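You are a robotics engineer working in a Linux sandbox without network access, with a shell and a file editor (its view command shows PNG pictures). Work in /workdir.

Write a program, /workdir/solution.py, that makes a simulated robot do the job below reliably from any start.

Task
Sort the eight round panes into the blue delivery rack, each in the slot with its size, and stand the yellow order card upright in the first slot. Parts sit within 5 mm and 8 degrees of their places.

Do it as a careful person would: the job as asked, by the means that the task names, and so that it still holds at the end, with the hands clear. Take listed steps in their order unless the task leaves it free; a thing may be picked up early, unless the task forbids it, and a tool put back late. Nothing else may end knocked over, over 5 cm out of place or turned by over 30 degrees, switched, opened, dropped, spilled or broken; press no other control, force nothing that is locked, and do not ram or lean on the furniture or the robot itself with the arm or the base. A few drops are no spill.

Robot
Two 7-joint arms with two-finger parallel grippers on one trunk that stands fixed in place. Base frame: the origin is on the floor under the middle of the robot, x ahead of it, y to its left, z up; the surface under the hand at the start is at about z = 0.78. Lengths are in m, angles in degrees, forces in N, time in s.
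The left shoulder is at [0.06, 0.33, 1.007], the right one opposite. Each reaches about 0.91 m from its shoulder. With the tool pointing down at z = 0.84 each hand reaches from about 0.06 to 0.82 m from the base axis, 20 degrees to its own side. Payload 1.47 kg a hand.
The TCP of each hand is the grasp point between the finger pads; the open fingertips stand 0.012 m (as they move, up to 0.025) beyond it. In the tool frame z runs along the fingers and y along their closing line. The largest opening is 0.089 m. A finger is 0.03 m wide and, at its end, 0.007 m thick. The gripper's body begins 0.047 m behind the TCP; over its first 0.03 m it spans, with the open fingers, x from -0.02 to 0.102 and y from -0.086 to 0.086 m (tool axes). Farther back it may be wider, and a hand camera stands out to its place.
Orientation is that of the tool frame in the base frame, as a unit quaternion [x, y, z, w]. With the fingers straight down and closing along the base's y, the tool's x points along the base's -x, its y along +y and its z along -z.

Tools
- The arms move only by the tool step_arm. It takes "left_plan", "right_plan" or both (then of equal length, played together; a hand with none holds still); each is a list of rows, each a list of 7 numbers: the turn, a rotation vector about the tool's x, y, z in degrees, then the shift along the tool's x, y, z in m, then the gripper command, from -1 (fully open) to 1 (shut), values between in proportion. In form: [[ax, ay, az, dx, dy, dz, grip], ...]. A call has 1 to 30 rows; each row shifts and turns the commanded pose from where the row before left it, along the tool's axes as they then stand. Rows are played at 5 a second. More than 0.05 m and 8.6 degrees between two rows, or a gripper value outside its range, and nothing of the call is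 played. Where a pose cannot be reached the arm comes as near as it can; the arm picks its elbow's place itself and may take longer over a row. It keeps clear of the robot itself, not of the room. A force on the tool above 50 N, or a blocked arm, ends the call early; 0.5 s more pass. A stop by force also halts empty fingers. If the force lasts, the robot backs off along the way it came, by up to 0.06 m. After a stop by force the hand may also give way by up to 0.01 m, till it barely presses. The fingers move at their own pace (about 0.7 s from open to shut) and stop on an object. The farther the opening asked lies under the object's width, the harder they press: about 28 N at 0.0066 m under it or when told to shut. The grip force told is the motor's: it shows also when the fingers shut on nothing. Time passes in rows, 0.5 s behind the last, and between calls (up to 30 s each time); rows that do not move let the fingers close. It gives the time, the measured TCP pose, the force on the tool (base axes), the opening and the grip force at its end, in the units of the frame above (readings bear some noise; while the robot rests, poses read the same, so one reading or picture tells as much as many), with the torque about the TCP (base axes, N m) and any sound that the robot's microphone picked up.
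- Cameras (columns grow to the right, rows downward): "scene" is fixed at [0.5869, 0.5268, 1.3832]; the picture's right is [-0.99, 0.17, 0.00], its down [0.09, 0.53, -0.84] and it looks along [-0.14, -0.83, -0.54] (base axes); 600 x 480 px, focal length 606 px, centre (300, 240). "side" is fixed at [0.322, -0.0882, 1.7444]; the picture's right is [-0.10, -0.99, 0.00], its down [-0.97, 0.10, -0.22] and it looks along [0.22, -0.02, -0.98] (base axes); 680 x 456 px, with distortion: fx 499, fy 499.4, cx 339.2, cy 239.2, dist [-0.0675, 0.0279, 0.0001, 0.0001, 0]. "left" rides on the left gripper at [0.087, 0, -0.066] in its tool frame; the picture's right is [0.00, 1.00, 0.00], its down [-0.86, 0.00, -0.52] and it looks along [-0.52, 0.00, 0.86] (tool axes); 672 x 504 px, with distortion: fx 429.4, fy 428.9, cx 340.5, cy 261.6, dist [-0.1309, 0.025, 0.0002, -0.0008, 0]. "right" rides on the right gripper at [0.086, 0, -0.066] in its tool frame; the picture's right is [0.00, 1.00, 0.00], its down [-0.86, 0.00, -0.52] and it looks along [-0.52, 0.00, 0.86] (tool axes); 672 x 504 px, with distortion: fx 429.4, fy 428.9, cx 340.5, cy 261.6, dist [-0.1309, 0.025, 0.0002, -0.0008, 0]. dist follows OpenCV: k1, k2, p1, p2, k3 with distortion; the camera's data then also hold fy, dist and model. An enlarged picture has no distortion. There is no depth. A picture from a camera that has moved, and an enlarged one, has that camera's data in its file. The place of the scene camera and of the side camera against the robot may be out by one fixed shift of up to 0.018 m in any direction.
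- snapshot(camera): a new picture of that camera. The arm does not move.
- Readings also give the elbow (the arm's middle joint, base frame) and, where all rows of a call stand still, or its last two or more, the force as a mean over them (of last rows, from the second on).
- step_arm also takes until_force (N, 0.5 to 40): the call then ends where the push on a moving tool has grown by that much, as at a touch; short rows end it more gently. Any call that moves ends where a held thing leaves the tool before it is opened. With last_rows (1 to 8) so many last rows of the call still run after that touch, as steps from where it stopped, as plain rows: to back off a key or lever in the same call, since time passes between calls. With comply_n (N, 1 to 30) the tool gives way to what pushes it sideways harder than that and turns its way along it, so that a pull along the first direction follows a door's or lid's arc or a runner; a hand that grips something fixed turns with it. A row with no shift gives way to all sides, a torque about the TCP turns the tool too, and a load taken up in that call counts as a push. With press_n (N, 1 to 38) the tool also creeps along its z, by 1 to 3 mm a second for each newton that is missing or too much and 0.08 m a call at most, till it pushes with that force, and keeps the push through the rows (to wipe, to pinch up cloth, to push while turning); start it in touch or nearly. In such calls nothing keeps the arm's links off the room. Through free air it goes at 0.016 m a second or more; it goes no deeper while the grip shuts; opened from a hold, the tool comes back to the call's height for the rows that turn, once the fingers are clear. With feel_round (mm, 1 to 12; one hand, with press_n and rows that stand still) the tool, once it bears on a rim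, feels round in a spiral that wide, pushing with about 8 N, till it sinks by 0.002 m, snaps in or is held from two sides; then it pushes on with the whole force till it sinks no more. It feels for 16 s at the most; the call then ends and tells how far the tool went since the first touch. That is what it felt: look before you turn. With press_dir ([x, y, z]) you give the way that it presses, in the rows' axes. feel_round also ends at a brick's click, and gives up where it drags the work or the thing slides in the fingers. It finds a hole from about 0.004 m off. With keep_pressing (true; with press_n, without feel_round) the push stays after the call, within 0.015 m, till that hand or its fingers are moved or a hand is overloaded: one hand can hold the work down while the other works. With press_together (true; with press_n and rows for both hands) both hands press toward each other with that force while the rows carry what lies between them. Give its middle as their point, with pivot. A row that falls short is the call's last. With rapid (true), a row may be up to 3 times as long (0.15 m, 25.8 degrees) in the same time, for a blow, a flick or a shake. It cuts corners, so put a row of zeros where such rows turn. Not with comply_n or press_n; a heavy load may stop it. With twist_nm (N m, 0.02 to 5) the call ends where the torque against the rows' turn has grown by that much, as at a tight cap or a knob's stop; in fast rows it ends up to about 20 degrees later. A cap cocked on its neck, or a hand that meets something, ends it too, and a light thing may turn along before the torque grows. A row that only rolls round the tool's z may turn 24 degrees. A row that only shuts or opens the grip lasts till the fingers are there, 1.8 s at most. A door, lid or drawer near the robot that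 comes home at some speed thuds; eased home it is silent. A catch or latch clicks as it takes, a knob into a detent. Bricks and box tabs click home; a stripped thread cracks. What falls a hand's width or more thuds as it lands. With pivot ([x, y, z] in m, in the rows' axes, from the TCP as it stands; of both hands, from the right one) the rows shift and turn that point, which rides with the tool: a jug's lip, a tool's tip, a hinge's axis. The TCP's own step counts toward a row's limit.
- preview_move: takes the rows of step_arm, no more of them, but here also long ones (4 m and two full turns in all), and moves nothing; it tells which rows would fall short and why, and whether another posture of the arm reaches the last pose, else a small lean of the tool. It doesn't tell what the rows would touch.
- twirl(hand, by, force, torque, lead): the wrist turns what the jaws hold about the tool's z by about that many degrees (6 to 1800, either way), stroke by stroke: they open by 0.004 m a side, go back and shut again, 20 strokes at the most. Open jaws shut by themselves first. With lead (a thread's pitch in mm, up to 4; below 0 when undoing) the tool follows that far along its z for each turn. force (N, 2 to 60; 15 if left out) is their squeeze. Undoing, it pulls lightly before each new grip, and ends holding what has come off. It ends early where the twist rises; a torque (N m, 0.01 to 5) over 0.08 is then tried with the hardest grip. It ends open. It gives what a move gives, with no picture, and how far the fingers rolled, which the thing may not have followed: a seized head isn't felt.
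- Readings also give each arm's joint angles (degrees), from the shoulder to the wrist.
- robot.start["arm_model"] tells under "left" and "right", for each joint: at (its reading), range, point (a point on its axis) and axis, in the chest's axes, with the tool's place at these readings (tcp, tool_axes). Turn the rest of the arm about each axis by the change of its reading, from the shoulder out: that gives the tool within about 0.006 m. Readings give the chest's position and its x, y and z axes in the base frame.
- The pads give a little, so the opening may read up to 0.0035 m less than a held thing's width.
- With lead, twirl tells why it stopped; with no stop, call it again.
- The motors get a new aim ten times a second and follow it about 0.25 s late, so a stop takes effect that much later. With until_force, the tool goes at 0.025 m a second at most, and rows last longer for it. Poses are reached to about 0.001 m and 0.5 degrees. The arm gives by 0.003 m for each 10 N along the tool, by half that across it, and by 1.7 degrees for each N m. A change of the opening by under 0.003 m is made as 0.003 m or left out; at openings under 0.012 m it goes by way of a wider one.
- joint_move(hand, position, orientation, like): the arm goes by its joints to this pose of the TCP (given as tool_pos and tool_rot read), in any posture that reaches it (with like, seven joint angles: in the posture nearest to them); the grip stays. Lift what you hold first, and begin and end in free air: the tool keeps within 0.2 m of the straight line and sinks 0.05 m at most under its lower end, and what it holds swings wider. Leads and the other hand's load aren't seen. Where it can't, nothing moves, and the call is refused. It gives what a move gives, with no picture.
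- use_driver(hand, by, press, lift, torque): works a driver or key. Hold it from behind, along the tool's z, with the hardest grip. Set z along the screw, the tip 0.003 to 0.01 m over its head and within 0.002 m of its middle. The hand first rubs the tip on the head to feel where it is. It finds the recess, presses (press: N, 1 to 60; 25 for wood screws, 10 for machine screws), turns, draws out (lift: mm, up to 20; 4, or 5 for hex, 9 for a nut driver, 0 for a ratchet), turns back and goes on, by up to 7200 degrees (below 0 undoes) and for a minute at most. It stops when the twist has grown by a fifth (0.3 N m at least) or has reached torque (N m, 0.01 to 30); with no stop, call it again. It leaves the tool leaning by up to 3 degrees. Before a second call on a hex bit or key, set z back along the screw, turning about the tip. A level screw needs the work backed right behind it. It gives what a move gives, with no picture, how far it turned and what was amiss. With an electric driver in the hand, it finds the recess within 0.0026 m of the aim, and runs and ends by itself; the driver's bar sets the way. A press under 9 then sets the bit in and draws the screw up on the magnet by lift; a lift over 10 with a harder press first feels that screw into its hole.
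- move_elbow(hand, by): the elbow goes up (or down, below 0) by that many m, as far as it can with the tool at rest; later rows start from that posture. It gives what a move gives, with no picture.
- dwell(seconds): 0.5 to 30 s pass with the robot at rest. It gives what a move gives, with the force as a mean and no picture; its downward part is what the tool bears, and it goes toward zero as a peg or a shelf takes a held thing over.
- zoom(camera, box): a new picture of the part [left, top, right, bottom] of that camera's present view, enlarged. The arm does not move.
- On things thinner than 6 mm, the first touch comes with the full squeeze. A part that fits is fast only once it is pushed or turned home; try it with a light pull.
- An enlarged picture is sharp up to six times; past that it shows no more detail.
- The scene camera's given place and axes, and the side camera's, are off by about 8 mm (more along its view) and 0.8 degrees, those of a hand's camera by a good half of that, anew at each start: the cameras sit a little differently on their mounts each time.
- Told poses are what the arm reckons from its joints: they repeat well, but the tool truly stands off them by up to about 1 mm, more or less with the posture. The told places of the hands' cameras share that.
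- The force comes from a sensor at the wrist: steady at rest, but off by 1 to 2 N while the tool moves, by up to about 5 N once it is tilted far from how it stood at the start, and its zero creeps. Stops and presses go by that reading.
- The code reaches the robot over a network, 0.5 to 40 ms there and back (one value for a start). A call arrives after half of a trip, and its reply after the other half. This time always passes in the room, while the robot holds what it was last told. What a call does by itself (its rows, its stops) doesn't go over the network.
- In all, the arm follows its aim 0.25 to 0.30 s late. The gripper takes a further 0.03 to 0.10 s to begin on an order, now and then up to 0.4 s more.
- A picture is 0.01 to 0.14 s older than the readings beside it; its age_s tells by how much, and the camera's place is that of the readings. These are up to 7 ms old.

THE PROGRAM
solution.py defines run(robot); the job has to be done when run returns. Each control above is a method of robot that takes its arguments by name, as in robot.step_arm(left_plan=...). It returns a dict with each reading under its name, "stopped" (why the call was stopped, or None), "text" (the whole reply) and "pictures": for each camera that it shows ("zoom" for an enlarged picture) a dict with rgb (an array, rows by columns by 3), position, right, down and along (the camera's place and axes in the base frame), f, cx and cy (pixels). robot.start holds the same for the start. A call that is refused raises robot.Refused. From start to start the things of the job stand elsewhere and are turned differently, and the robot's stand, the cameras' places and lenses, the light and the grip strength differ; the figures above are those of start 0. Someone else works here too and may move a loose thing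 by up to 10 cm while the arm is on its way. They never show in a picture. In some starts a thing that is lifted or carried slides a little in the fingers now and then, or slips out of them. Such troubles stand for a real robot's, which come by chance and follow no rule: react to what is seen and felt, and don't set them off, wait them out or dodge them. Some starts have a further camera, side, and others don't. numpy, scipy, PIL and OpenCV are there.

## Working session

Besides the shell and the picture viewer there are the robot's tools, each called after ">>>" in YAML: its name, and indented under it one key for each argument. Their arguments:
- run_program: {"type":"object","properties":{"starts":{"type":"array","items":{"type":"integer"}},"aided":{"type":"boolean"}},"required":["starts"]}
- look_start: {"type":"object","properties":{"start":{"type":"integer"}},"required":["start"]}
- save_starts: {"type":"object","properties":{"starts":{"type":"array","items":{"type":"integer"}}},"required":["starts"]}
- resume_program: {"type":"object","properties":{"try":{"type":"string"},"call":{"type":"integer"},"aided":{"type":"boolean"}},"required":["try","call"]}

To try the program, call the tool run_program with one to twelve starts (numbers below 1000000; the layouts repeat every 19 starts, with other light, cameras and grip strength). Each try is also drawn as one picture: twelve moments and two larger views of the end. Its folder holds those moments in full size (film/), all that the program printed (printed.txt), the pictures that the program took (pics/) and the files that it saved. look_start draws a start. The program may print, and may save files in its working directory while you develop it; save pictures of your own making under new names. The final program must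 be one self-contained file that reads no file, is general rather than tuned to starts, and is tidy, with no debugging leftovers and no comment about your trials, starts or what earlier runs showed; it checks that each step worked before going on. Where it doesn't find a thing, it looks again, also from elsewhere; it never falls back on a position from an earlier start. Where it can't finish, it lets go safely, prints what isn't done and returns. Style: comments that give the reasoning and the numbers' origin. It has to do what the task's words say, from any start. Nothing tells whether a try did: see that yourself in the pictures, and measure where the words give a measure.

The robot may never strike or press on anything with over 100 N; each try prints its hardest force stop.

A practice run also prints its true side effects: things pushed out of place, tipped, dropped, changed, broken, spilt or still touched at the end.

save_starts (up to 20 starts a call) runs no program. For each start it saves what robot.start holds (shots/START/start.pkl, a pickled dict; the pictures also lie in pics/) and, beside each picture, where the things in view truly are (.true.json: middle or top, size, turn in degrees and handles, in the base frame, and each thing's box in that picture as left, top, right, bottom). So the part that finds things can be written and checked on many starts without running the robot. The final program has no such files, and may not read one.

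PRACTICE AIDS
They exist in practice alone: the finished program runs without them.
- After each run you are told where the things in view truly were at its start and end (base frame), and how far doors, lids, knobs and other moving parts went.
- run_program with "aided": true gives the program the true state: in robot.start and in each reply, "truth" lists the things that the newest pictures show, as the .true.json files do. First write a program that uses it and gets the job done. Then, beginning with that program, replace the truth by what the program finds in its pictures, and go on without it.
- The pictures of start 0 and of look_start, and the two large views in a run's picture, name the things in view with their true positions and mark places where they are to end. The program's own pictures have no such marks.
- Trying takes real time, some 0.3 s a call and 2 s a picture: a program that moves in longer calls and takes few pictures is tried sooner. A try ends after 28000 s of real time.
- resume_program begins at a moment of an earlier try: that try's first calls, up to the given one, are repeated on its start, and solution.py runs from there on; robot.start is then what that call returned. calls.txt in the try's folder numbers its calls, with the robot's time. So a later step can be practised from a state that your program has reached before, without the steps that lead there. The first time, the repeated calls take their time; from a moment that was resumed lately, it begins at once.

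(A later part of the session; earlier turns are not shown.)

>>> run_program:
  starts: [4,5,6,7,9,10,11,12,13,15,16,17]
  aided: true

```text
start 4: the program ran to its end; ended at 357 s after 195 calls; force stops 0; side effects: none; picture: runs/008_start4/film.png
truly, at the start (base frame, m): delivery rack middle [0.474, -0.219, 0.809], turned 82.0 degrees; round pane middle [0.403, 0.082, 0.854], turned -100.0 degrees; round pane middle [0.434, 0.077, 0.837], turned -100.0 degrees; round pane middle [0.464, 0.072, 0.866], turned -100.0 degrees; round pane middle [0.495, 0.066, 0.849], turned -100.0 degrees; round pane middle [0.525, 0.061, 0.878], turned -100.0 degrees; round pane middle [0.556, 0.055, 0.843], turned -100.0 degrees; round pane middle [0.586, 0.05, 0.872], turned -100.0 degrees; round pane middle [0.617, 0.044, 0.86], turned -100.0 degrees; order card middle [0.372, 0.088, 0.842], turned -100.0 degrees; pane stand middle [0.495, 0.066, 0.809], turned -100.0 degrees
truly, at the end (base frame, m): delivery rack middle [0.474, -0.219, 0.809], turned 82.0 degrees; round pane middle [0.472, -0.232, 0.854], turned 82.0 degrees; round pane middle [0.565, -0.246, 0.837], turned 82.0 degrees; round pane middle [0.411, -0.223, 0.866], turned 82.0 degrees; round pane middle [0.502, -0.237, 0.849], turned 82.0 degrees; round pane middle [0.35, -0.214, 0.878], turned 82.0 degrees; round pane middle [0.533, -0.242, 0.843], turned 82.0 degrees; round pane middle [0.381, -0.219, 0.872], turned 82.0 degrees; round pane middle [0.442, -0.228, 0.86], turned 82.0 degrees; order card middle [0.596, -0.25, 0.842], turned 82.0 degrees
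right [ 3.2  -6.41 -2.17] [-0.06  0.28 -0.71]
left [0.39 0.32 4.33] [ 0.1  -0.08  0.16]
high left -0.0007219964585097882
high right 0.0002316929929890854
MOVE the 145 mm pane right 0.0 0 0
    34 stand fit-true [-1.67 -0.94  0.    0.22] 0.59
    45 rack fit-true [ 1.7  -0.47  0.   -0.37] 0.66 slide [ 0.81 -0.01  0.22] 90
  in 0 True [-0.17  0.29  2.08]
MOVE the 135 mm pane right 0.0 0 0
    52 stand fit-true [-1.7  -0.98  0.    0.04] 0.62
    61 rack fit-true [-0.08  0.02  0.   -0.28] 0.68 slide [0.58 0.21 6.04] 90
    63 rack fit-true [ 2.4  -0.24  0.   -0.3 ] 0.66 slide [0.43 0.14 5.91] 90
  in 0 True [ 0.1  -1.1   7.16]
MOVE the 125 mm pane right 0.0 0 0
    79 rack fit-true [ 3.05  0.1   0.   -0.34] 0.71 slide [0.06 0.58 0.44] 90
    81 rack fit-true [ 2.36 -0.07  0.   -0.3 ] 0.7 slide [-0.79  0.12 -0.34] 90
  in 0 True [-0.   -0.52  0.93]
MOVE the 115 mm pane right 10.0 1 1
    97 rack fit-true [ 2.24 -0.19  0.   -0.33] 0.65 slide [-2.46 -0.2   7.48] 90
    99 rack fit-true [ 1.51 -0.06  0.   -0.37] 0.65 slide [-2.7  -0.22  7.96] 90
  in 0 True [ 0.27 -0.61  9.17]
MOVE the 105 mm pane right 0.0 0 0
    106 stand fit-true [-1.56 -0.38  0.    0.05] 0.58
    117 rack fit-true [ 2.36 -0.11  0.   -0.34] 0.67 slide [-0.23 -0.09  2.25] 90
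  in 0 True [-0.09  0.04  3.88]
MOVE the 95 mm pane right 0.0 0 0
    124 stand fit-true [-1.53 -0.96  0.    0.08] 0.62
    133 rack fit-true [ 2.56  0.12  0.   -0.34] 0.71 slide [-0.39  0.44 -0.05] 90
  in 0 True [-0.54  0.16  0.55]
MOVE the 85 mm pane right 0.0 0 0
    151 rack fit-true [ 2.43  0.17  0.   -0.36] 0.69 slide [ 0.44 -0.18 -0.84] 90
  in 0 True [-0.61 -0.09  0.53]
MOVE the 75 mm pane right 0.0 0 0
    162 stand fit-true [-1.35  0.77  0.    0.08] 0.38
    169 rack fit-true [ 2.56  0.3   0.   -0.37] 0.7 slide [-0.43 -0.19 -0.13] 90
  in 0 True [ 0.16 -0.59  0.1 ]
MOVE the order card right 0.0 0 0
    178 stand fit-true [-1.66  0.61  0.    0.07] 0.56
    187 rack fit-true [ 2.58  0.22  0.   -0.38] 0.65 slide [-0.53  0.38  5.61] 1
    189 rack fit-true [ 0.84  0.18  0.   -0.44] 0.57 slide [0.04 0.69 6.44] 1
  in 0 True [0.55 0.09 6.6 ]
WALL {'step_arm': 470, 'joint_move': 5, 'snapshot': 69} 549 cpu 8

start 5: the program ran to its end; ended at 319 s after 194 calls; force stops 0; side effects: none; picture: runs/008_start5/film.png
truly, at the start (base frame, m): delivery rack middle [0.467, -0.241, 0.809], turned -7.0 degrees; round pane middle [0.373, 0.077, 0.854], turned -104.0 degrees; round pane middle [0.403, 0.07, 0.837], turned -104.0 degrees; round pane middle [0.433, 0.062, 0.866], turned -104.0 degrees; round pane middle [0.463, 0.055, 0.849], turned -104.0 degrees; round pane middle [0.493, 0.048, 0.878], turned -104.0 degrees; round pane middle [0.523, 0.041, 0.843], turned -104.0 degrees; round pane middle [0.553, 0.033, 0.872], turned -104.0 degrees; round pane middle [0.584, 0.026, 0.86], turned -104.0 degrees; order card middle [0.342, 0.084, 0.842], turned -104.0 degrees; pane stand middle [0.463, 0.055, 0.809], turned -104.0 degrees
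truly, at the end (base frame, m): delivery rack middle [0.467, -0.241, 0.809], turned -7.0 degrees; round pane middle [0.453, -0.239, 0.854], turned -7.0 degrees; round pane middle [0.442, -0.332, 0.837], turned -7.0 degrees; round pane middle [0.46, -0.178, 0.866], turned -7.0 degrees; round pane middle [0.449, -0.271, 0.849], turned -7.0 degrees; round pane middle [0.468, -0.116, 0.878], turned -7.0 degrees; round pane middle [0.446, -0.301, 0.843], turned -7.0 degrees; round pane middle [0.464, -0.147, 0.872], turned -7.0 degrees; round pane middle [0.457, -0.209, 0.86], turned -7.0 degrees; order card middle [0.439, -0.363, 0.842], turned -7.0 degrees
right [ 1.17  0.1  15.09] [-0.04 -0.16 -0.24]
left [ 1.65 -0.48 -0.55] [0.21 0.25 0.11]
high left 0.0005455676467243098
high right 2.3600795705291944e-05
MOVE the 145 mm pane right 0.0 0 0
    42 rack fit-true [ 0.44 -0.7   0.    0.32] 0.62 slide [-0.23 -0.64  5.99] 90
    44 rack fit-true [ 0.25 -0.77  0.    0.37] 0.55 slide [0.17 0.01 5.6 ] 90
  in 0 True [0.03 0.52 5.88]
MOVE the 135 mm pane right 0.0 0 0
    60 rack fit-true [ 0.41 -0.89  0.    0.38] 0.61 slide [-0.46 -0.31 14.27] 90
    62 rack fit-true [ 0.21 -0.62  0.    0.27] 0.54 slide [-0.8  -0.71 14.43] 90
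  in 0 True [ 0.87 -0.22 15.06]
MOVE the 125 mm pane right 0.0 0 0
  in 0 True [-0.17  0.07  0.23]
MOVE the 115 mm pane right 0.0 0 0
  in 0 True [-0.26 -0.08  0.2 ]
MOVE the 105 mm pane right 0.0 0 0
  in 0 True [-0.28  0.71 -0.32]
MOVE the 95 mm pane right 0.0 0 0
    132 rack fit-true [ 0.32 -0.67  0.    0.35] 0.67 slide [-1.1  -0.25  4.67] 90
    134 rack fit-true [ 0.2  -0.53  0.    0.24] 0.66 slide [-0.65 -0.5   5.05] 90
  in 0 True [-0.09 -0.07  4.35]
MOVE the 85 mm pane right 0.0 0 0
    150 rack fit-true [ 0.31 -0.44  0.    0.27] 0.66 slide [-0.48 -0.1   5.88] 90
    152 rack fit-true [-0.08 -0.31  0.    0.27] 0.66 slide [ 0.54 -0.45  5.67] 90
  in 0 True [-1.03 -0.04  5.73]
MOVE the 75 mm pane right 0.0 0 0
    161 stand fit-true [-0.11  1.2   0.    0.41] 0.37
  in 0 True [-0.06  0.46  0.4 ]
MOVE the order card right 0.0 0 0
  in 0 True [-0.52 -0.4  -0.7 ]
WALL {'step_arm': 423, 'joint_move': 5, 'snapshot': 69} 503 cpu 7

start 6: the program ran to its end; ended at 358 s after 203 calls; force stops 0; side effects: none; picture: runs/008_start6/film.png
truly, at the start (base frame, m): delivery rack middle [0.492, -0.182, 0.809], turned -126.0 degrees; round pane middle [0.444, 0.085, 0.854], turned -76.0 degrees; round pane middle [0.474, 0.092, 0.837], turned -76.0 degrees; round pane middle [0.504, 0.1, 0.866], turned -76.0 degrees; round pane middle [0.534, 0.107, 0.849], turned -76.0 degrees; round pane middle [0.564, 0.114, 0.878], turned -76.0 degrees; round pane middle [0.594, 0.122, 0.843], turned -76.0 degrees; round pane middle [0.625, 0.129, 0.872], turned -76.0 degrees; round pane middle [0.655, 0.136, 0.86], turned -76.0 degrees; order card middle [0.414, 0.078, 0.842], turned -76.0 degrees; pane stand middle [0.534, 0.107, 0.809], turned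 -76.0 degrees
truly, at the end (base frame, m): delivery rack middle [0.492, -0.182, 0.809], turned -126.0 degrees; round pane middle [0.501, -0.171, 0.854], turned -126.0 degrees; round pane middle [0.426, -0.116, 0.837], turned -126.0 degrees; round pane middle [0.55, -0.208, 0.866], turned -126.0 degrees; round pane middle [0.475, -0.153, 0.849], turned -126.0 degrees; round pane middle [0.6, -0.244, 0.878], turned -126.0 degrees; round pane middle [0.451, -0.134, 0.843], turned -126.0 degrees; round pane middle [0.575, -0.226, 0.872], turned -126.0 degrees; round pane middle [0.525, -0.189, 0.86], turned -126.0 degrees; order card middle [0.401, -0.098, 0.842], turned -126.0 degrees
right [ 0.89  3.88 -8.09] [-0.01 -0.33 -0.08]
left [-1.63  2.48 -8.4 ] [-0.61 -0.04  0.38]
high left -0.00035719001590250876
high right 0.0006595688723829429
MOVE the 145 mm pane right 10.0 1 1
  in 0 True [ 0.14 -0.53  1.28]
MOVE the 135 mm pane right 38.0 1 1
  in 0 True [-0.73  0.12  2.68]
MOVE the 125 mm pane right 0.0 0 0
    81 rack fit-true [ 1.03  0.42  0.   -0.16] 0.7 slide [ 0.8  -0.55  7.62] 90
    83 rack fit-true [ 0.3   0.07  0.   -0.13] 0.72 slide [ 0.52 -0.27  7.46] 90
  in 0 True [1.21 0.22 7.43]
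MOVE the 115 mm pane left 20.0 0 0
  in 0 True [-0.08 -1.25 -0.65]
MOVE the 105 mm pane right 0.0 0 0
  in 0 True [-0.6  -0.18 -0.42]
MOVE the 95 mm pane left 0.0 0 0
  in 0 True [-0.11 -0.24 -0.15]
MOVE the 85 mm pane left 0.0 0 0
  in 0 True [ 0.54 -0.13  0.33]
MOVE the 75 mm pane right 0.0 0 0
    178 rack fit-true [-2.23  0.27  0.   -0.02] 0.59 slide [ 0.56 -0.06  1.23] 90
  in 0 True [0.17 0.34 1.6 ]
MOVE the order card right 0.0 1 1
  in 0 True [ 0.12 -0.09 -0.2 ]
WALL {'step_arm': 494, 'joint_move': 4, 'snapshot': 63} 568 cpu 8

start 7: the program ran to its end; ended at 370 s after 200 calls; force stops 0; side effects: none; picture: runs/008_start7/film.png
truly, at the start (base frame, m): delivery rack middle [0.565, -0.275, 0.809], turned 96.0 degrees; round pane middle [0.488, -0.083, 0.854], turned -68.0 degrees; round pane middle [0.517, -0.071, 0.837], turned -68.0 degrees; round pane middle [0.546, -0.06, 0.866], turned -68.0 degrees; round pane middle [0.574, -0.048, 0.849], turned -68.0 degrees; round pane middle [0.603, -0.036, 0.878], turned -68.0 degrees; round pane middle [0.632, -0.024, 0.843], turned -68.0 degrees; round pane middle [0.66, -0.013, 0.872], turned -68.0 degrees; round pane middle [0.689, -0.001, 0.86], turned -68.0 degrees; order card middle [0.46, -0.095, 0.842], turned -68.0 degrees; pane stand middle [0.574, -0.048, 0.809], turned -68.0 degrees
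truly, at the end (base frame, m): delivery rack middle [0.565, -0.275, 0.809], turned 96.0 degrees; round pane middle [0.567, -0.289, 0.854], turned 96.0 degrees; round pane middle [0.66, -0.279, 0.837], turned 96.0 degrees; round pane middle [0.506, -0.296, 0.866], turned 96.0 degrees; round pane middle [0.598, -0.286, 0.849], turned 96.0 degrees; round pane middle [0.444, -0.302, 0.878], turned 96.0 degrees; round pane middle [0.629, -0.282, 0.843], turned 97.0 degrees; round pane middle [0.474, -0.299, 0.872], turned -84.0 degrees; round pane middle [0.536, -0.292, 0.86], turned -84.0 degrees; order card middle [0.69, -0.277, 0.842], turned 96.0 degrees
right [ 0.86 -3.7   3.65] [-0.22 -0.02 -0.24]
left [ 3.58 -1.63 -0.49] [ 0.16  0.22 -0.01]
high left 0.0003850847105852928
high right 0.0002809666463248206
MOVE the 145 mm pane right 0.0 0 0
  in 0 True [-0.48  0.06  0.48]
MOVE the 135 mm pane left 29.999999999999996 0 1
    63 rack fit-true [-0.67  0.37  0.    0.03] 0.77 slide [-3.2  -0.59  1.25] 90
    65 rack fit-true [-0.43  0.45  0.    0.08] 0.79 slide [-3.42 -0.5   1.48] 90
  in 0 True [ 0.62 -0.82  2.86]
MOVE the 125 mm pane right 0.0 0 0
  in 0 True [ 0.06 -0.12 -0.57]
MOVE the 115 mm pane left 29.999999999999996 0 1
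  in 0 True [ 0.61 -0.2   0.77]
MOVE the 105 mm pane right 0.0 0 0
    120 rack fit-true [-1.79  0.09  0.    0.19] 0.58 slide [-0.75  0.63  0.86] 90
  in 0 True [-0.21  0.02  0.98]
MOVE the 95 mm pane right 0.0 0 0
    131 stand fit-true [0.51 0.05 0.   0.41] 0.37
    138 rack fit-true [-2.11  0.19  0.    0.18] 0.6 slide [1.06 0.98 0.45] 90
    140 rack fit-true [-1.59 -0.46  0.    0.17] 0.57 slide [0.71 1.12 0.76] 90
  in 0 True [0.09 0.22 0.25]
MOVE the 85 mm pane right 0.0 0 0
    149 stand fit-true [ 0.74 -0.49  0.    0.39] 0.38
    156 rack fit-true [-1.68  0.21  0.    0.19] 0.61 slide [ 0.04  1.06 -1.56] 90
  in 0 True [ 0.37 -0.18 -0.67]
MOVE the 75 mm pane right 0.0 0 0
    174 rack fit-true [-1.74  0.21  0.    0.2 ] 0.59 slide [ 0.18  0.24 -0.66] 90
  in 0 True [ 0.31  0.55 -0.6 ]
MOVE the order card right 0.0 0 0
    192 rack fit-true [-1.83  0.29  0.    0.21] 0.6 slide [-1.27 -0.09 -0.35] 0
  in 0 True [ 0.43  0.08 -0.5 ]
WALL {'step_arm': 481, 'joint_move': 5, 'snapshot': 68} 559 cpu 7

start 9: the program ran to its end; ended at 362 s after 203 calls; force stops 0; side effects: none; picture: runs/008_start9/film.png
truly, at the start (base frame, m): delivery rack middle [0.547, -0.123, 0.809], turned -97.0 degrees; round pane middle [0.496, 0.119, 0.854], turned -73.0 degrees; round pane middle [0.526, 0.128, 0.837], turned -73.0 degrees; round pane middle [0.556, 0.137, 0.866], turned -73.0 degrees; round pane middle [0.585, 0.146, 0.849], turned -73.0 degrees; round pane middle [0.615, 0.155, 0.878], turned -73.0 degrees; round pane middle [0.644, 0.165, 0.843], turned -73.0 degrees; round pane middle [0.674, 0.174, 0.872], turned -73.0 degrees; round pane middle [0.704, 0.183, 0.86], turned -73.0 degrees; order card middle [0.467, 0.109, 0.842], turned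 -73.0 degrees; pane stand middle [0.585, 0.146, 0.809], turned -73.0 degrees
truly, at the end (base frame, m): delivery rack middle [0.547, -0.123, 0.809], turned -97.0 degrees; round pane middle [0.549, -0.109, 0.854], turned -97.0 degrees; round pane middle [0.456, -0.098, 0.837], turned -97.0 degrees; round pane middle [0.611, -0.117, 0.866], turned -97.0 degrees; round pane middle [0.518, -0.105, 0.849], turned -97.0 degrees; round pane middle [0.672, -0.124, 0.878], turned -97.0 degrees; round pane middle [0.487, -0.102, 0.843], turned -97.0 degrees; round pane middle [0.641, -0.121, 0.872], turned -97.0 degrees; round pane middle [0.579, -0.113, 0.86], turned -97.0 degrees; order card middle [0.425, -0.094, 0.842], turned -97.0 degrees
right [ 3.58 -4.78  1.78] [ 0.17 -0.08 -0.14]
left [ 2.57  0.29 10.26] [0.23 0.08 0.53]
high left -0.0002700673447305624
high right 0.0011868779250948647
MOVE the 145 mm pane right 38.0 1 1
    44 rack fit-true [-1.78  0.14  0.   -0.03] 0.8 slide [-1.28 -0.36  0.11] 90
    46 rack fit-true [-1.56  0.37  0.   -0.04] 0.76 slide [-1.54  0.28  0.19] 90
  in 0 True [-0.38  0.02  1.47]
MOVE the 135 mm pane left 29.999999999999996 0 0
  in 0 True [ 0.66 -0.05  0.16]
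MOVE the 125 mm pane right 10.0 1 1
  in 0 True [-0.11 -0.39 -0.33]
MOVE the 115 mm pane left 20.0 0 0
    102 rack fit-true [-0.87 -0.37  0.   -0.15] 0.68 slide [ 2.02 -0.62  0.44] 90
  in 0 True [ 0.68  0.7  -0.15]
MOVE the 105 mm pane right 0.0 0 0
  in 0 True [-0.45 -0.05  0.58]
MOVE the 95 mm pane left 0.0 0 0
  in 0 True [0.7  0.4  0.35]
MOVE the 85 mm pane left 0.0 0 0
  in 0 True [0.04 0.1  0.93]
MOVE the 75 mm pane left 0.0 0 0
    169 stand fit-true [-0.83  1.29  0.    0.24] 0.38
  in 0 True [ 0.09 -0.02  0.6 ]
MOVE the order card right 0.0 0 0
  in 0 True [-0.42 -0.51 -0.  ]
WALL {'step_arm': 460, 'joint_move': 5, 'snapshot': 69} 540 cpu 7

start 10: the program ran to its end; ended at 375 s after 201 calls; force stops 0; side effects: none; picture: runs/008_start10/film.png
truly, at the start (base frame, m): delivery rack middle [0.527, -0.181, 0.809], turned 74.0 degrees; round pane middle [0.442, 0.131, 0.854], turned -83.0 degrees; round pane middle [0.473, 0.135, 0.837], turned -83.0 degrees; round pane middle [0.503, 0.139, 0.866], turned -83.0 degrees; round pane middle [0.534, 0.142, 0.849], turned -83.0 degrees; round pane middle [0.565, 0.146, 0.878], turned -83.0 degrees; round pane middle [0.596, 0.149, 0.843], turned -83.0 degrees; round pane middle [0.627, 0.153, 0.872], turned -83.0 degrees; round pane middle [0.657, 0.157, 0.86], turned -83.0 degrees; order card middle [0.411, 0.128, 0.842], turned -83.0 degrees; pane stand middle [0.534, 0.142, 0.809], turned -83.0 degrees; leaflet middle [0.818, -0.068, 0.913], turned -91.0 degrees; curled sandpaper middle [0.721, -0.382, 0.801], its own corners [[0.758, -0.407, 0.83], [0.683, -0.36, 0.83], [0.692, -0.344, 0.81], [0.767, -0.39, 0.809]], 36% lying open
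truly, at the end (base frame, m): delivery rack middle [0.527, -0.181, 0.809], turned 74.0 degrees; round pane middle [0.523, -0.194, 0.854], turned 74.0 degrees; round pane middle [0.613, -0.22, 0.837], turned 74.0 degrees; round pane middle [0.464, -0.178, 0.866], turned 74.0 degrees; round pane middle [0.553, -0.203, 0.849], turned 74.0 degrees; round pane middle [0.404, -0.161, 0.877], turned 74.0 degrees; round pane middle [0.582, -0.212, 0.843], turned 74.0 degrees; round pane middle [0.434, -0.169, 0.872], turned 74.0 degrees; round pane middle [0.494, -0.186, 0.86], turned 74.0 degrees; order card middle [0.641, -0.228, 0.842], turned 74.0 degrees
right [ 0.4  -0.36  4.91] [-0.1   0.11  0.56]
left [-1.12  3.09  1.22] [ 0.06  0.82 -0.6 ]
high left -0.0007689910666243138
high right 0.0003137667152037782
MOVE the 145 mm pane left 0.0 0 0
  in 0 True [0.33 0.33 0.38]
MOVE the 135 mm pane left 0.0 0 0
    64 rack fit-true [1.25 1.56 0.   0.09] 0.66 slide [1.03 0.05 1.14] 90
  in 0 True [-0.03  0.23  0.96]
MOVE the 125 mm pane right 0.0 0 0
    83 rack fit-true [-3.03 -0.37  0.   -0.2 ] 0.58 slide [0.29 0.42 0.97] 90
    85 rack fit-true [-2.25 -0.36  0.   -0.11] 0.54 slide [0.86 0.1  0.21] 90
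  in 0 True [0.4  0.51 1.03]
MOVE the 115 mm pane left 10.0 1 1
  in 0 True [ 0.05 -0.34 -0.83]
MOVE the 105 mm pane right 0.0 0 0
    123 rack fit-true [-1.91  0.11  0.   -0.19] 0.69 slide [1.54 0.59 0.87] 90
  in 0 True [0.39 0.76 0.88]
MOVE the 95 mm pane right 0.0 0 0
    141 rack fit-true [-1.66  0.21  0.   -0.16] 0.74 slide [ 0.94 -0.09  1.47] 90
  in 0 True [ 0.04 -0.28  1.55]
MOVE the 85 mm pane right 20.0 1 1
    148 stand fit-true [ 2.1  -0.08  0.   -0.58] 0.51
    150 stand fit-true [ 1.94 -0.09  0.   -0.66] 0.45
  in 0 True [ 0.2  -0.3   1.57]
MOVE the 75 mm pane right 0.0 0 0
    175 rack fit-true [-1.94  0.47  0.   -0.09] 0.63 slide [1.44 0.76 0.1 ] 90
  in 0 True [0.53 0.54 0.3 ]
MOVE the order card right 0.0 1 1
    184 stand fit-true [ 1.96  0.15  0.   -0.63] 0.61
    186 stand fit-true [ 1.53  0.43  0.   -0.51] 0.65
  in 0 True [ 0.08  0.47 11.  ]
WALL {'step_arm': 528, 'joint_move': 4, 'snapshot': 64} 603 cpu 8

start 11: the program ran to its end; ended at 190 s after 105 calls; force stops 0; side effects: pr is still touched; picture: runs/008_start11/film.png
truly, at the start (base frame, m): delivery rack middle [0.489, -0.059, 0.809], turned -84.0 degrees; round pane middle [0.365, 0.179, 0.854], turned -100.0 degrees; round pane middle [0.396, 0.174, 0.837], turned -100.0 degrees; round pane middle [0.426, 0.169, 0.866], turned -100.0 degrees; round pane middle [0.457, 0.164, 0.849], turned -100.0 degrees; round pane middle [0.487, 0.158, 0.878], turned -100.0 degrees; round pane middle [0.518, 0.153, 0.843], turned -100.0 degrees; round pane middle [0.549, 0.148, 0.872], turned -100.0 degrees; round pane middle [0.579, 0.143, 0.86], turned -100.0 degrees; order card middle [0.335, 0.184, 0.842], turned -100.0 degrees; pane stand middle [0.457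, 0.164, 0.809], turned -100.0 degrees; curled sandpaper middle [0.671, -0.282, 0.801], its own corners [[0.708, -0.307, 0.83], [0.633, -0.26, 0.83], [0.642, -0.244, 0.81], [0.717, -0.29, 0.809]], 36% lying open
truly, at the end (base frame, m): delivery rack middle [0.489, -0.059, 0.809], turned -84.0 degrees; round pane middle [0.365, 0.179, 0.854], turned -100.0 degrees; round pane middle [0.396, 0.174, 0.837], turned -100.0 degrees; round pane middle [0.549, -0.038, 0.866], turned -84.0 degrees; round pane middle [0.457, 0.164, 0.849], turned -100.0 degrees; round pane middle [0.611, -0.031, 0.878], turned -83.0 degrees; round pane middle [0.518, 0.153, 0.843], turned -100.0 degrees; round pane middle [0.58, -0.035, 0.872], turned -84.0 degrees; round pane middle [0.523, -0.027, 1.035], turned -85.0 degrees; order card middle [0.335, 0.184, 0.842], turned -100.0 degrees; pane stand middle [0.457, 0.164, 0.809], turned -100.0 degrees; leaflet middle [0.768, 0.12, 0.913], turned -91.0 degrees; curled sandpaper middle [0.671, -0.282, 0.801], its own corners [[0.708, -0.307, 0.83], [0.633, -0.26, 0.83], [0.642, -0.244, 0.81], [0.717, -0.29, 0.809]], 36% lying open
right [-1.21 -5.95 -7.79] [-0.23  0.27 -0.05]
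left [ 3.09 -1.52 -0.98] [ 0.08  0.03 -0.33]
high left -0.000994207159425553
high right 0.0006329567148570803
MOVE the 145 mm pane left 10.0 0 0
  in 0 True [-0.15  0.35  0.88]
MOVE the 135 mm pane left 0.0 1 1
  in 0 True [ 1.06 -0.47  1.66]
MOVE the 125 mm pane right 0.0 0 0
  in 0 True [-0.11  0.37 -0.67]
MOVE the 115 mm pane left 0.0 0 0
    95 stand fit-true [2.03 0.24 0.   0.44] 0.57
TROUBLE the left hand fell short of its pose
oach(hand, comb, way)
    ~~~~~~~~~~~~~^^^^^^^^^^^^^^^^^
  File "solution.py", line 758, in approach
    self.travel(hand, way[2])
    ~~~~~~~~~~~^^^^^^^^^^^^^^
  File "solution.py", line 713, in travel
    hand.go(pose)
    ~~~~~~~^^^^^^
  File "solution.py", line 529, in go
    raise Trouble(f"the {self.name} hand fell short of its pose")
<run_path>.Trouble: the left hand fell short of its pose

WALL {'step_arm': 217, 'joint_move': 5, 'snapshot': 45, 'dwell': 2} 273 cpu 6

start 12: the program ran to its end; ended at 336 s after 199 calls; force stops 0; side effects: none; picture: runs/008_start12/film.png
truly, at the start (base frame, m): delivery rack middle [0.571, -0.055, 0.809], turned -160.0 degrees; round pane middle [0.425, 0.234, 0.854], turned -90.0 degrees; round pane middle [0.456, 0.234, 0.837], turned -90.0 degrees; round pane middle [0.487, 0.234, 0.866], turned -90.0 degrees; round pane middle [0.518, 0.233, 0.849], turned -90.0 degrees; round pane middle [0.549, 0.233, 0.878], turned -90.0 degrees; round pane middle [0.58, 0.233, 0.843], turned -90.0 degrees; round pane middle [0.611, 0.233, 0.872], turned -90.0 degrees; round pane middle [0.642, 0.233, 0.86], turned -90.0 degrees; order card middle [0.394, 0.234, 0.842], turned -90.0 degrees
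truly, at the end (base frame, m): delivery rack middle [0.571, -0.055, 0.809], turned -160.0 degrees; round pane middle [0.584, -0.051, 0.854], turned -160.0 degrees; round pane middle [0.552, 0.037, 0.837], turned -160.0 degrees; round pane middle [0.605, -0.109, 0.866], turned -160.0 degrees; round pane middle [0.573, -0.021, 0.849], turned -160.0 degrees; round pane middle [0.626, -0.167, 0.878], turned -160.0 degrees; round pane middle [0.563, 0.007, 0.843], turned -160.0 degrees; round pane middle [0.616, -0.138, 0.872], turned -160.0 degrees; round pane middle [0.595, -0.079, 0.86], turned -160.0 degrees; order card middle [0.542, 0.065, 0.842], turned -160.0 degrees
right [-1.97  2.67 -6.11] [-0.6  -0.05  0.07]
left [ 0.71  1.67 -8.35] [ 0.24 -0.09 -0.27]
high left -0.0002817591991790547
high right 0.0002612574080294028
MOVE the 145 mm pane right 29.999999999999996 1 1
    37 stand fit-true [ 1.51  0.13  0.   -0.25] 0.69
    44 rack fit-true [0.65 0.4  0.   0.07] 0.57 slide [-2.35 -0.08  3.14] 90
    46 rack fit-true [0.68 0.27 0.   0.08] 0.57 slide [-2.41 -0.1   2.94] 90
  in 0 True [ 0.27 -0.1   3.66]
MOVE the 135 mm pane left 29.999999999999996 1 1
  in 0 True [-0.21 -0.84 -0.84]
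MOVE the 125 mm pane right 10.0 1 1
  in 0 True [-0.28 -0.28 -0.03]
MOVE the 115 mm pane left 10.0 1 1
  in 0 True [ 0.53 -0.33 -0.73]
MOVE the 105 mm pane left 0.0 0 0
    119 rack fit-true [ 0.87  0.22  0.   -0.04] 0.67 slide [ 0.05 -0.29  5.76] 90
    121 rack fit-true [ 0.64  0.1   0.   -0.13] 0.59 slide [-0.34  0.17  5.82] 90
  in 0 True [-0.59  0.13  5.78]
MOVE the 95 mm pane left 0.0 0 0
  in 0 True [0.56 0.21 1.05]
MOVE the 85 mm pane left 0.0 0 0
  in 0 True [-0.01 -0.45  0.83]
MOVE the 75 mm pane left 0.0 0 0
  in 0 True [-0.22 -0.29  0.1 ]
MOVE the order card left 0.0 0 0
  in 0 True [ 0.29 -0.67  0.3 ]
WALL {'step_arm': 466, 'joint_move': 3, 'snapshot': 63} 538 cpu 8

start 13: the program ran to its end; ended at 337 s after 198 calls; force stops 0; side effects: none; picture: runs/008_start13/film.png
truly, at the start (base frame, m): delivery rack middle [0.571, -0.038, 0.809], turned -2.0 degrees; round pane middle [0.516, 0.256, 0.854], turned -102.0 degrees; round pane middle [0.546, 0.25, 0.837], turned -102.0 degrees; round pane middle [0.577, 0.244, 0.866], turned -102.0 degrees; round pane middle [0.607, 0.237, 0.849], turned -102.0 degrees; round pane middle [0.637, 0.231, 0.878], turned -102.0 degrees; round pane middle [0.668, 0.225, 0.843], turned -102.0 degrees; round pane middle [0.698, 0.219, 0.872], turned -102.0 degrees; round pane middle [0.728, 0.213, 0.86], turned -102.0 degrees; order card middle [0.485, 0.262, 0.842], turned -102.0 degrees; pane stand middle [0.607, 0.237, 0.809], turned -102.0 degrees
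truly, at the end (base frame, m): delivery rack middle [0.571, -0.038, 0.809], turned -2.0 degrees; round pane middle [0.558, -0.038, 0.854], turned -2.0 degrees; round pane middle [0.554, -0.131, 0.837], turned -3.0 degrees; round pane middle [0.56, 0.024, 0.866], turned -3.0 degrees; round pane middle [0.556, -0.069, 0.849], turned -2.0 degrees; round pane middle [0.563, 0.086, 0.878], turned -2.0 degrees; round pane middle [0.555, -0.1, 0.843], turned -2.0 degrees; round pane middle [0.561, 0.055, 0.872], turned -3.0 degrees; round pane middle [0.559, -0.007, 0.86], turned -3.0 degrees; order card middle [0.552, -0.163, 0.842], turned -2.0 degrees
right [-7.8  -2.53 -4.41] [ 0.17  0.04 -0.12]
left [ 3.03 -3.5  -3.22] [0.1  0.08 0.81]
high left -0.0012335428672236581
high right 0.0007024284125463076
MOVE the 145 mm pane left 0.0 0 0
  in 0 True [-0.34  0.49  0.68]
MOVE the 135 mm pane left 0.0 0 0
    66 rack fit-true [ 1.17 -0.41  0.   -0.47] 0.79 slide [-0.87  0.93  2.43] 90
  in 0 True [0.13 0.15 2.96]
MOVE the 125 mm pane left 0.0 0 0
    82 rack fit-true [ 1.65 -0.61  0.   -0.43] 0.8 slide [-1.66  0.65  0.04] 90
  in 0 True [ 0.64  0.41 -0.47]
MOVE the 115 mm pane left 0.0 0 0
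  in 0 True [0.49 0.39 1.2 ]
MOVE the 105 mm pane left 0.0 0 0
    120 rack fit-true [ 1.61 -0.06  0.   -0.52] 0.86 slide [-1.14  0.89 -0.23] 90
  in 0 True [ 0.79 -0.67 -0.22]
MOVE the 95 mm pane left 0.0 0 0
    136 rack fit-true [ 2.54 -0.75  0.   -0.46] 0.74 slide [-0.33 -0.13 -0.11] 90
  in 0 True [ 0.01  0.03 -0.05]
MOVE the 85 mm pane left 0.0 0 0
    154 rack fit-true [ 1.56 -0.39  0.   -0.5 ] 0.78 slide [-2.68  0.36 24.75] 91
    156 rack fit-true [ 1.57 -0.39  0.   -0.47] 0.76 slide [-1.66  0.62 25.22] 90
  in 0 True [ 0.71 -0.21 24.73]
MOVE the 75 mm pane left 0.0 0 0
    174 rack fit-true [ 1.82 -0.4   0.   -0.51] 0.72 slide [-1.35  0.57 -0.16] 90
  in 0 True [-0.04  0.29 -0.5 ]
MOVE the order card left 10.0 0 0
    190 rack fit-true [ 0.73 -0.54  0.   -0.48] 0.72 slide [-2.44  0.06  9.65] 0
    192 rack fit-true [ 1.55  0.07  0.   -0.49] 0.64 slide [-2.47  0.87  9.27] 1
  in 0 True [ 0.08  0.55 10.48]
WALL {'step_arm': 450, 'joint_move': 4, 'snapshot': 65} 525 cpu 7

start 15: the program ran to its end; ended at 384 s after 204 calls; force stops 0; side effects: none; picture: runs/008_start15/film.png
truly, at the start (base frame, m): delivery rack middle [0.432, -0.177, 0.809], turned 33.0 degrees; round pane middle [0.344, 0.167, 0.854], turned -104.0 degrees; round pane middle [0.374, 0.159, 0.837], turned -104.0 degrees; round pane middle [0.404, 0.152, 0.866], turned -104.0 degrees; round pane middle [0.434, 0.144, 0.849], turned -104.0 degrees; round pane middle [0.464, 0.137, 0.878], turned -104.0 degrees; round pane middle [0.494, 0.129, 0.843], turned -104.0 degrees; round pane middle [0.524, 0.121, 0.872], turned -104.0 degrees; round pane middle [0.555, 0.114, 0.86], turned -104.0 degrees; order card middle [0.314, 0.175, 0.842], turned -104.0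 degrees; pane stand middle [0.434, 0.144, 0.809], turned -104.0 degrees; leaflet middle [0.726, -0.074, 0.913], turned -92.0 degrees
truly, at the end (base frame, m): delivery rack middle [0.432, -0.177, 0.809], turned 33.0 degrees; round pane middle [0.421, -0.185, 0.855], turned 33.0 degrees; round pane middle [0.471, -0.263, 0.837], turned 33.0 degrees; round pane middle [0.387, -0.133, 0.866], turned 33.0 degrees; round pane middle [0.437, -0.211, 0.849], turned 33.0 degrees; round pane middle [0.353, -0.081, 0.878], turned 33.0 degrees; round pane middle [0.454, -0.236, 0.843], turned 33.0 degrees; round pane middle [0.37, -0.106, 0.872], turned 33.0 degrees; round pane middle [0.404, -0.159, 0.86], turned 33.0 degrees; order card middle [0.487, -0.288, 0.842], turned 33.0 degrees; red nozzle cap middle [0.576, -0.725, 0.897], turned -90.0 degrees; crumpled tissue middle [0.534, -0.55, 0.796], its own corners [[0.505, -0.525, 0.78], [0.511, -0.579, 0.792], [0.556, -0.57, 0.78], [0.56, -0.54, 0.79]], 26% lying open
right [-1.89  3.75 -2.77] [-0.1  -0.16  0.06]
left [0.39 4.34 3.59] [0.13 0.17 0.07]
high left -0.0003463217667299956
high right -0.00027830727195066185
MOVE the 145 mm pane left 0.0 0 0
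    45 rack fit-true [ 0.42 -0.16  0.    0.08] 0.69 slide [-0.21 -0.2  12.7 ] 90
    47 rack fit-true [-0.16 -0.51  0.   -0.02] 0.65 slide [ 1.1  -0.28 12.63] 90
  in 0 True [-0.11  0.11 13.18]
MOVE the 135 mm pane left 0.0 0 0
    63 rack fit-true [ 0.62 -0.16  0.    0.01] 0.68 slide [0.17 0.25 5.03] 90
    65 rack fit-true [ 0.26 -0.59  0.   -0.02] 0.71 slide [0.27 0.3  4.63] 90
  in 0 True [0.12 0.46 4.66]
MOVE the 125 mm pane right 0.0 0 0
    82 rack fit-true [-0.5  -0.11  0.   -0.04] 0.63 slide [1.48 0.89 6.07] 90
    84 rack fit-true [-0.75  0.04  0.   -0.09] 0.6 slide [2.06 0.53 9.32] 90
  in 0 True [0.07 0.05 9.33]
MOVE the 115 mm pane left 0.0 0 0
  in 0 True [0.88 0.86 0.8 ]
MOVE the 105 mm pane left 0.0 0 0
  in 0 True [-0.83 -0.44  2.28]
MOVE the 95 mm pane right 0.0 0 0
  in 0 True [0.31 0.61 0.35]
MOVE the 85 mm pane right 0.0 0 0
    157 rack fit-true [-1.6  -0.01  0.    0.28] 0.62 slide [1.37 0.47 0.54] 90
  in 0 True [-0.14 -0.33  0.43]
MOVE the 75 mm pane right 0.0 1 1
    176 rack fit-true [ 0.06  0.25  0.   -0.06] 0.57 slide [ 0.4  -0.78  2.51] 90
    178 rack fit-true [ 0.2   0.35  0.   -0.05] 0.72 slide [ 0.31 -0.39  8.19] 90
  in 0 True [1.18 0.26 8.1 ]
MOVE the order card right 0.0 1 1
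  in 0 True [ 0.2   0.53 -0.6 ]
WALL {'step_arm': 498, 'joint_move': 5, 'snapshot': 67} 576 cpu 8

start 16: the program ran to its end; ended at 365 s after 202 calls; force stops 0; side effects: none; picture: runs/008_start16/film.png
truly, at the start (base frame, m): delivery rack middle [0.548, -0.237, 0.809], turned -76.0 degrees; round pane middle [0.471, 0.05, 0.854], turned -71.0 degrees; round pane middle [0.501, 0.06, 0.837], turned -71.0 degrees; round pane middle [0.53, 0.07, 0.866], turned -71.0 degrees; round pane middle [0.559, 0.081, 0.849], turned -71.0 degrees; round pane middle [0.588, 0.091, 0.878], turned -71.0 degrees; round pane middle [0.618, 0.101, 0.843], turned -71.0 degrees; round pane middle [0.647, 0.112, 0.872], turned -71.0 degrees; round pane middle [0.676, 0.122, 0.86], turned -71.0 degrees; order card middle [0.442, 0.04, 0.842], turned -71.0 degrees; pane stand middle [0.559, 0.081, 0.809], turned -71.0 degrees
truly, at the end (base frame, m): delivery rack middle [0.548, -0.237, 0.809], turned -75.0 degrees; round pane middle [0.544, -0.223, 0.854], turned -75.0 degrees; round pane middle [0.454, -0.246, 0.837], turned -75.0 degrees; round pane middle [0.605, -0.207, 0.866], turned -75.0 degrees; round pane middle [0.514, -0.231, 0.849], turned -75.0 degrees; round pane middle [0.664, -0.192, 0.878], turned -76.0 degrees; round pane middle [0.484, -0.239, 0.843], turned -75.0 degrees; round pane middle [0.634, -0.199, 0.872], turned -75.0 degrees; round pane middle [0.574, -0.215, 0.86], turned -75.0 degrees; order card middle [0.425, -0.254, 0.842], turned -76.0 degrees
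right [-3.91  4.46  8.97] [ 0.6  -0.21 -0.04]
left [ 0.11 -1.51  6.59] [-0.43  0.04 -0.09]
high left 0.0009845952457244733
high right -8.843603372232778e-05
MOVE the 145 mm pane right 20.0 1 1
    43 rack fit-true [-2.19 -0.64  0.    0.79] 0.56 slide [-1.95  0.65  0.17] 90
  in 0 True [ 0.54 -0.02  0.93]
MOVE the 135 mm pane left 29.999999999999996 0 0
  in 0 True [ 0.3  -0.46  2.86]
MOVE the 125 mm pane right 0.0 0 0
    84 rack fit-true [ 2.87 -0.12  0.   -0.27] 0.54 slide [ 0.96 -0.36 -1.49] 90
  in 0 True [ 0.34 -0.19  1.13]
MOVE the 115 mm pane left 29.999999999999996 0 0
  in 0 True [ 0.19  0.01 -0.13]
MOVE the 105 mm pane right 0.0 0 0
  in 0 True [ 0.3   0.25 -0.12]
MOVE the 95 mm pane right 0.0 0 0
  in 0 True [0.52 0.09 0.85]
MOVE the 85 mm pane left 10.0 0 0
    159 rack fit-true [ 0.13 -0.33  0.   -0.39] 0.53 slide [-0.03 -0.3   2.36] 90
  in 0 True [0.16 0.36 3.16]
MOVE the 75 mm pane right 0.0 0 0
    176 rack fit-true [-1.51  0.13  0.    0.  ] 0.57 slide [ 0.41 -0.1   0.02] 90
  in 0 True [-0.75  0.18  0.4 ]
MOVE the order card right 0.0 0 0
  in 0 True [ 0.3  -0.62  0.7 ]
WALL {'step_arm': 471, 'joint_move': 5, 'snapshot': 65} 547 cpu 7

start 17: the program ran to its end; ended at 350 s after 201 calls; force stops 0; side effects: none; picture: runs/008_start17/film.png
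truly, at the start (base frame, m): delivery rack middle [0.514, -0.193, 0.809], turned -78.0 degrees; round pane middle [0.441, 0.025, 0.854], turned -68.0 degrees; round pane middle [0.469, 0.037, 0.837], turned -68.0 degrees; round pane middle [0.498, 0.048, 0.866], turned -68.0 degrees; round pane middle [0.527, 0.06, 0.849], turned -68.0 degrees; round pane middle [0.556, 0.071, 0.878], turned -68.0 degrees; round pane middle [0.584, 0.083, 0.843], turned -68.0 degrees; round pane middle [0.613, 0.095, 0.872], turned -68.0 degrees; round pane middle [0.642, 0.106, 0.86], turned -68.0 degrees; order card middle [0.412, 0.013, 0.842], turned -68.0 degrees; pane stand middle [0.527, 0.06, 0.809], turned -68.0 degrees
truly, at the end (base frame, m): delivery rack middle [0.514, -0.193, 0.809], turned -78.0 degrees; round pane middle [0.511, -0.18, 0.854], turned -78.0 degrees; round pane middle [0.42, -0.199, 0.837], turned -78.0 degrees; round pane middle [0.572, -0.167, 0.866], turned -78.0 degrees; round pane middle [0.481, -0.186, 0.849], turned -78.0 degrees; round pane middle [0.633, -0.154, 0.878], turned -78.0 degrees; round pane middle [0.451, -0.193, 0.843], turned -78.0 degrees; round pane middle [0.603, -0.16, 0.872], turned -78.0 degrees; round pane middle [0.542, -0.173, 0.86], turned -78.0 degrees; order card middle [0.39, -0.206, 0.842], turned -78.0 degrees
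right [ -5.76   4.77 -10.99] [-0.14  0.34  0.46]
left [-0.48  3.9   0.34] [-0.09 -0.07  0.03]
high left -0.0001081635966702077
high right 0.0012183923485580284
MOVE the 145 mm pane right 0.0 0 0
  in 0 True [ 0.09 -0.11  0.88]
MOVE the 135 mm pane left 20.0 0 0
    64 rack fit-true [ 1.41 -0.44  0.   -0.05] 0.78 slide [-2.02 -1.25 -0.25] 90
  in 0 True [ 0.25 -0.73  0.41]
MOVE the 125 mm pane right 0.0 0 0
  in 0 True [-0.15  0.49  0.63]
MOVE the 115 mm pane left 20.0 0 0
    91 stand fit-true [ 1.53 -0.37  0.   -0.14] 0.74
    102 rack fit-true [ 2.31 -0.47  0.   -0.07] 0.69 slide [-1.85 -1.35 -1.15] 90
  in 0 True [-0.17 -0.14 -0.05]
MOVE the 105 mm pane right 0.0 0 0
  in 0 True [ 0.68 -0.45 -0.22]
MOVE the 95 mm pane right 0.0 0 0
  in 0 True [0.36 0.01 0.25]
MOVE the 85 mm pane left 0.0 0 0
    156 rack fit-true [ 1.81 -0.46  0.   -0.08] 0.74 slide [-0.04 -0.55  0.61] 90
    158 rack fit-true [ 1.53 -0.3   0.   -0.09] 0.67 slide [ 0.02 -1.31  0.51] 90
  in 0 True [-0.05 -0.24  0.63]
MOVE the 75 mm pane right 0.0 0 0
  in 0 True [-0.26  0.59 -0.6 ]
MOVE the order card right 0.0 0 0
    193 rack fit-true [1.69 0.09 0.   0.08] 0.68 slide [-1.01  0.15 -0.58] 0
  in 0 True [-0.05 -0.97  0.1 ]
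WALL {'step_arm': 448, 'joint_move': 5, 'snapshot': 68} 527 cpu 8
```

```bash
cd /workdir; grep -H -E "SLIP|MOVED|TROUBLE|SOUND|Error" runs/008*/printed.txt | cut -c1-260
```

```text
runs/008_start11/printed.txt:TROUBLE the left hand fell short of its pose
```

```bash
cd /workdir; python - <<'E'
import pickle,numpy as np
np.set_printoptions(precision=3,suppress=True,linewidth=200)
L=pickle.load(open('runs/008_start11/log.pkl','rb'))
for n,name,k,r,p in L[86:103]:
    if 'left_tool_pos' in r:
        print(n,name,{a:(len(b) if isinstance(b,list) else b) for a,b in k.items()},r['left_tool_pos'],r['left_tool_rot'],r['left_joint angles'],r['left_elbow'],r['right_tool_pos'],r['stopped'],[a for a in r if 'short' in a or 'note' in a])
print(L[100][3]['text'])
E
```

```text
87 step_arm {'right_plan': 13, 'until_force': 4} [0.2418, 0.6003, 1.1319] [0.08, 0.997, 0.001, -0.003] [26.8, -53.5, -43.2, 112.6, -35.7, 108.5, 155.8] [-0.1139, 0.458, 1.212] [0.5491, -0.0376, 0.921] stopped in row 13 (right hand): the force on the tool changed by as much as was asked; the commanded pose now lies on the row's line, as far along as the tool got []
88 step_arm {'right_plan': 1} [0.2418, 0.6003, 1.1319] [0.08, 0.997, 0.001, -0.003] [26.8, -53.5, -43.2, 112.6, -35.7, 108.5, 155.8] [-0.1139, 0.458, 1.212] [0.5484, -0.0382, 0.9208] None []
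89 step_arm {'right_plan': 8} [0.2418, 0.6003, 1.1319] [0.08, 0.997, 0.001, -0.003] [26.8, -53.5, -43.2, 112.6, -35.7, 108.5, 155.8] [-0.1139, 0.458, 1.212] [0.5487, -0.0392, 1.0946] None []
90 step_arm {'right_plan': 20} [0.2419, 0.6003, 1.1319] [0.08, 0.997, 0.001, -0.003] [26.8, -53.5, -43.2, 112.6, -35.7, 108.5, 155.8] [-0.1139, 0.458, 1.212] [0.2393, -0.5994, 1.1318] None []
91 step_arm {'left_plan': 30} [0.5011, 0.2494, 1.0955] [0.948, -0.318, 0.0, 0.001] [118.8, -57.4, -61.9, 97.5, -51.6, 108.8, 14.2] [0.2129, 0.512, 1.1858] [0.2393, -0.5991, 1.1319] None []
92 step_arm {'left_plan': 10} [0.5786, 0.1438, 1.085] [-0.647, 0.763, -0.001, 0.0] [150.0, -59.0, -73.9, 73.5, -62.6, 111.8, -46.1] [0.296, 0.4081, 1.1701] [0.2393, -0.5992, 1.1318] None []
94 step_arm {'left_plan': 7} [0.5784, 0.1453, 0.9664] [-0.647, 0.763, 0.001, -0.001] [142.4, -70.1, -77.0, 91.9, -69.2, 101.6, -40.7] [0.306, 0.4551, 1.1177] [0.2393, -0.5991, 1.1318] None []
96 step_arm {'left_plan': 2} [0.58, 0.1415, 0.968] [-0.647, 0.763, 0.0, -0.001] [143.2, -69.9, -77.2, 91.1, -69.1, 101.6, -40.7] [0.3081, 0.451, 1.119] [0.2394, -0.5991, 1.1319] None []
97 step_arm {'left_plan': 12, 'until_force': 4} [0.5786, 0.1422, 0.9098] [-0.643, 0.766, 0.002, 0.003] [141.3, -74.1, -81.0, 97.1, -73.3, 97.0, -39.4] [0.3108, 0.4638, 1.0951] [0.2394, -0.5991, 1.1319] None []
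98 step_arm {'left_plan': 1} [0.5787, 0.1422, 0.9098] [-0.643, 0.766, 0.002, 0.003] [141.3, -74.1, -81.0, 97.1, -73.3, 96.9, -39.3] [0.3108, 0.4638, 1.0951] [0.2394, -0.5991, 1.1318] None []
99 step_arm {'left_plan': 12, 'until_force': 8} [0.5795, 0.1411, 0.9675] [-0.646, 0.763, -0.001, -0.001] [143.0, -69.3, -77.7, 91.4, -68.5, 100.9, -40.8] [0.3071, 0.4521, 1.121] [0.2394, -0.5991, 1.1319] None []
100 step_arm {'left_plan': 6} [0.5788, 0.1441, 1.0839] [-0.647, 0.763, 0.0, 0.0] [150.3, -59.8, -73.2, 73.4, -63.5, 112.6, -45.8] [0.2981, 0.4082, 1.168] [0.2393, -0.5991, 1.1319] None []
101 step_arm {'left_plan': 9} [0.5234, -0.0273, 1.084] [0.739, -0.674, 0.002, 0.001] [175.2, -48.9, -93.7, 63.4, -50.9, 104.3, -22.3] [0.287, 0.2958, 1.197] [0.2394, -0.5991, 1.1318] None []
102 dwell {'seconds': 1} [0.523, -0.0274, 1.0841] [0.739, -0.674, 0.002, 0.0] [175.2, -48.9, -93.6, 63.5, -51.0, 104.3, -22.3] [0.2859, 0.2959, 1.1971] [0.2394, -0.5991, 1.1318] None []
t: 188.5
left_tool_pos: [0.5234, -0.0273, 1.084]
left_tool_rot: [0.739, -0.674, 0.002, 0.001]
left_ft_force: [-0.5, -0.2, -1.5]
left_ft_torque: [-0.01, -0.07, -0.02]
left_finger_gap: 0.0047
left_grasp_force: 26.0
left_joint angles: [175.2, -48.9, -93.7, 63.4, -50.9, 104.3, -22.3]
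left_elbow: [0.287, 0.2958, 1.197]
left hand out of reach, approached as far as the arm can: row 8 (row 8: joint 1 at its end (1 is at the shoulder); short by 0.015 m and 1.0 degrees)
right_tool_pos: [0.2394, -0.5991, 1.1318]
right_tool_rot: [-0.081, 0.997, -0.004, -0.001]
right_ft_force: [0.4, 0.0, -0.5]
right_ft_torque: [-0.01, 0.07, -0.01]
right_finger_gap: 0.0187
right_grasp_force: 0.1
right_joint angles: [-71.3, -29.2, 10.6, 116.6, 4.9, 91.8, 108.8]
right_elbow: [0.0382, -0.2341, 1.2879]
left joints allow a turn about the tool's z of: [150.0, -190.0]
chest position: [0.0, -0.0002, 1.007]
chest axes: [[1.0, 0.0, 0.0], [0.0, 1.0, 0.0], [0.0, 0.0, 1.0]]
```

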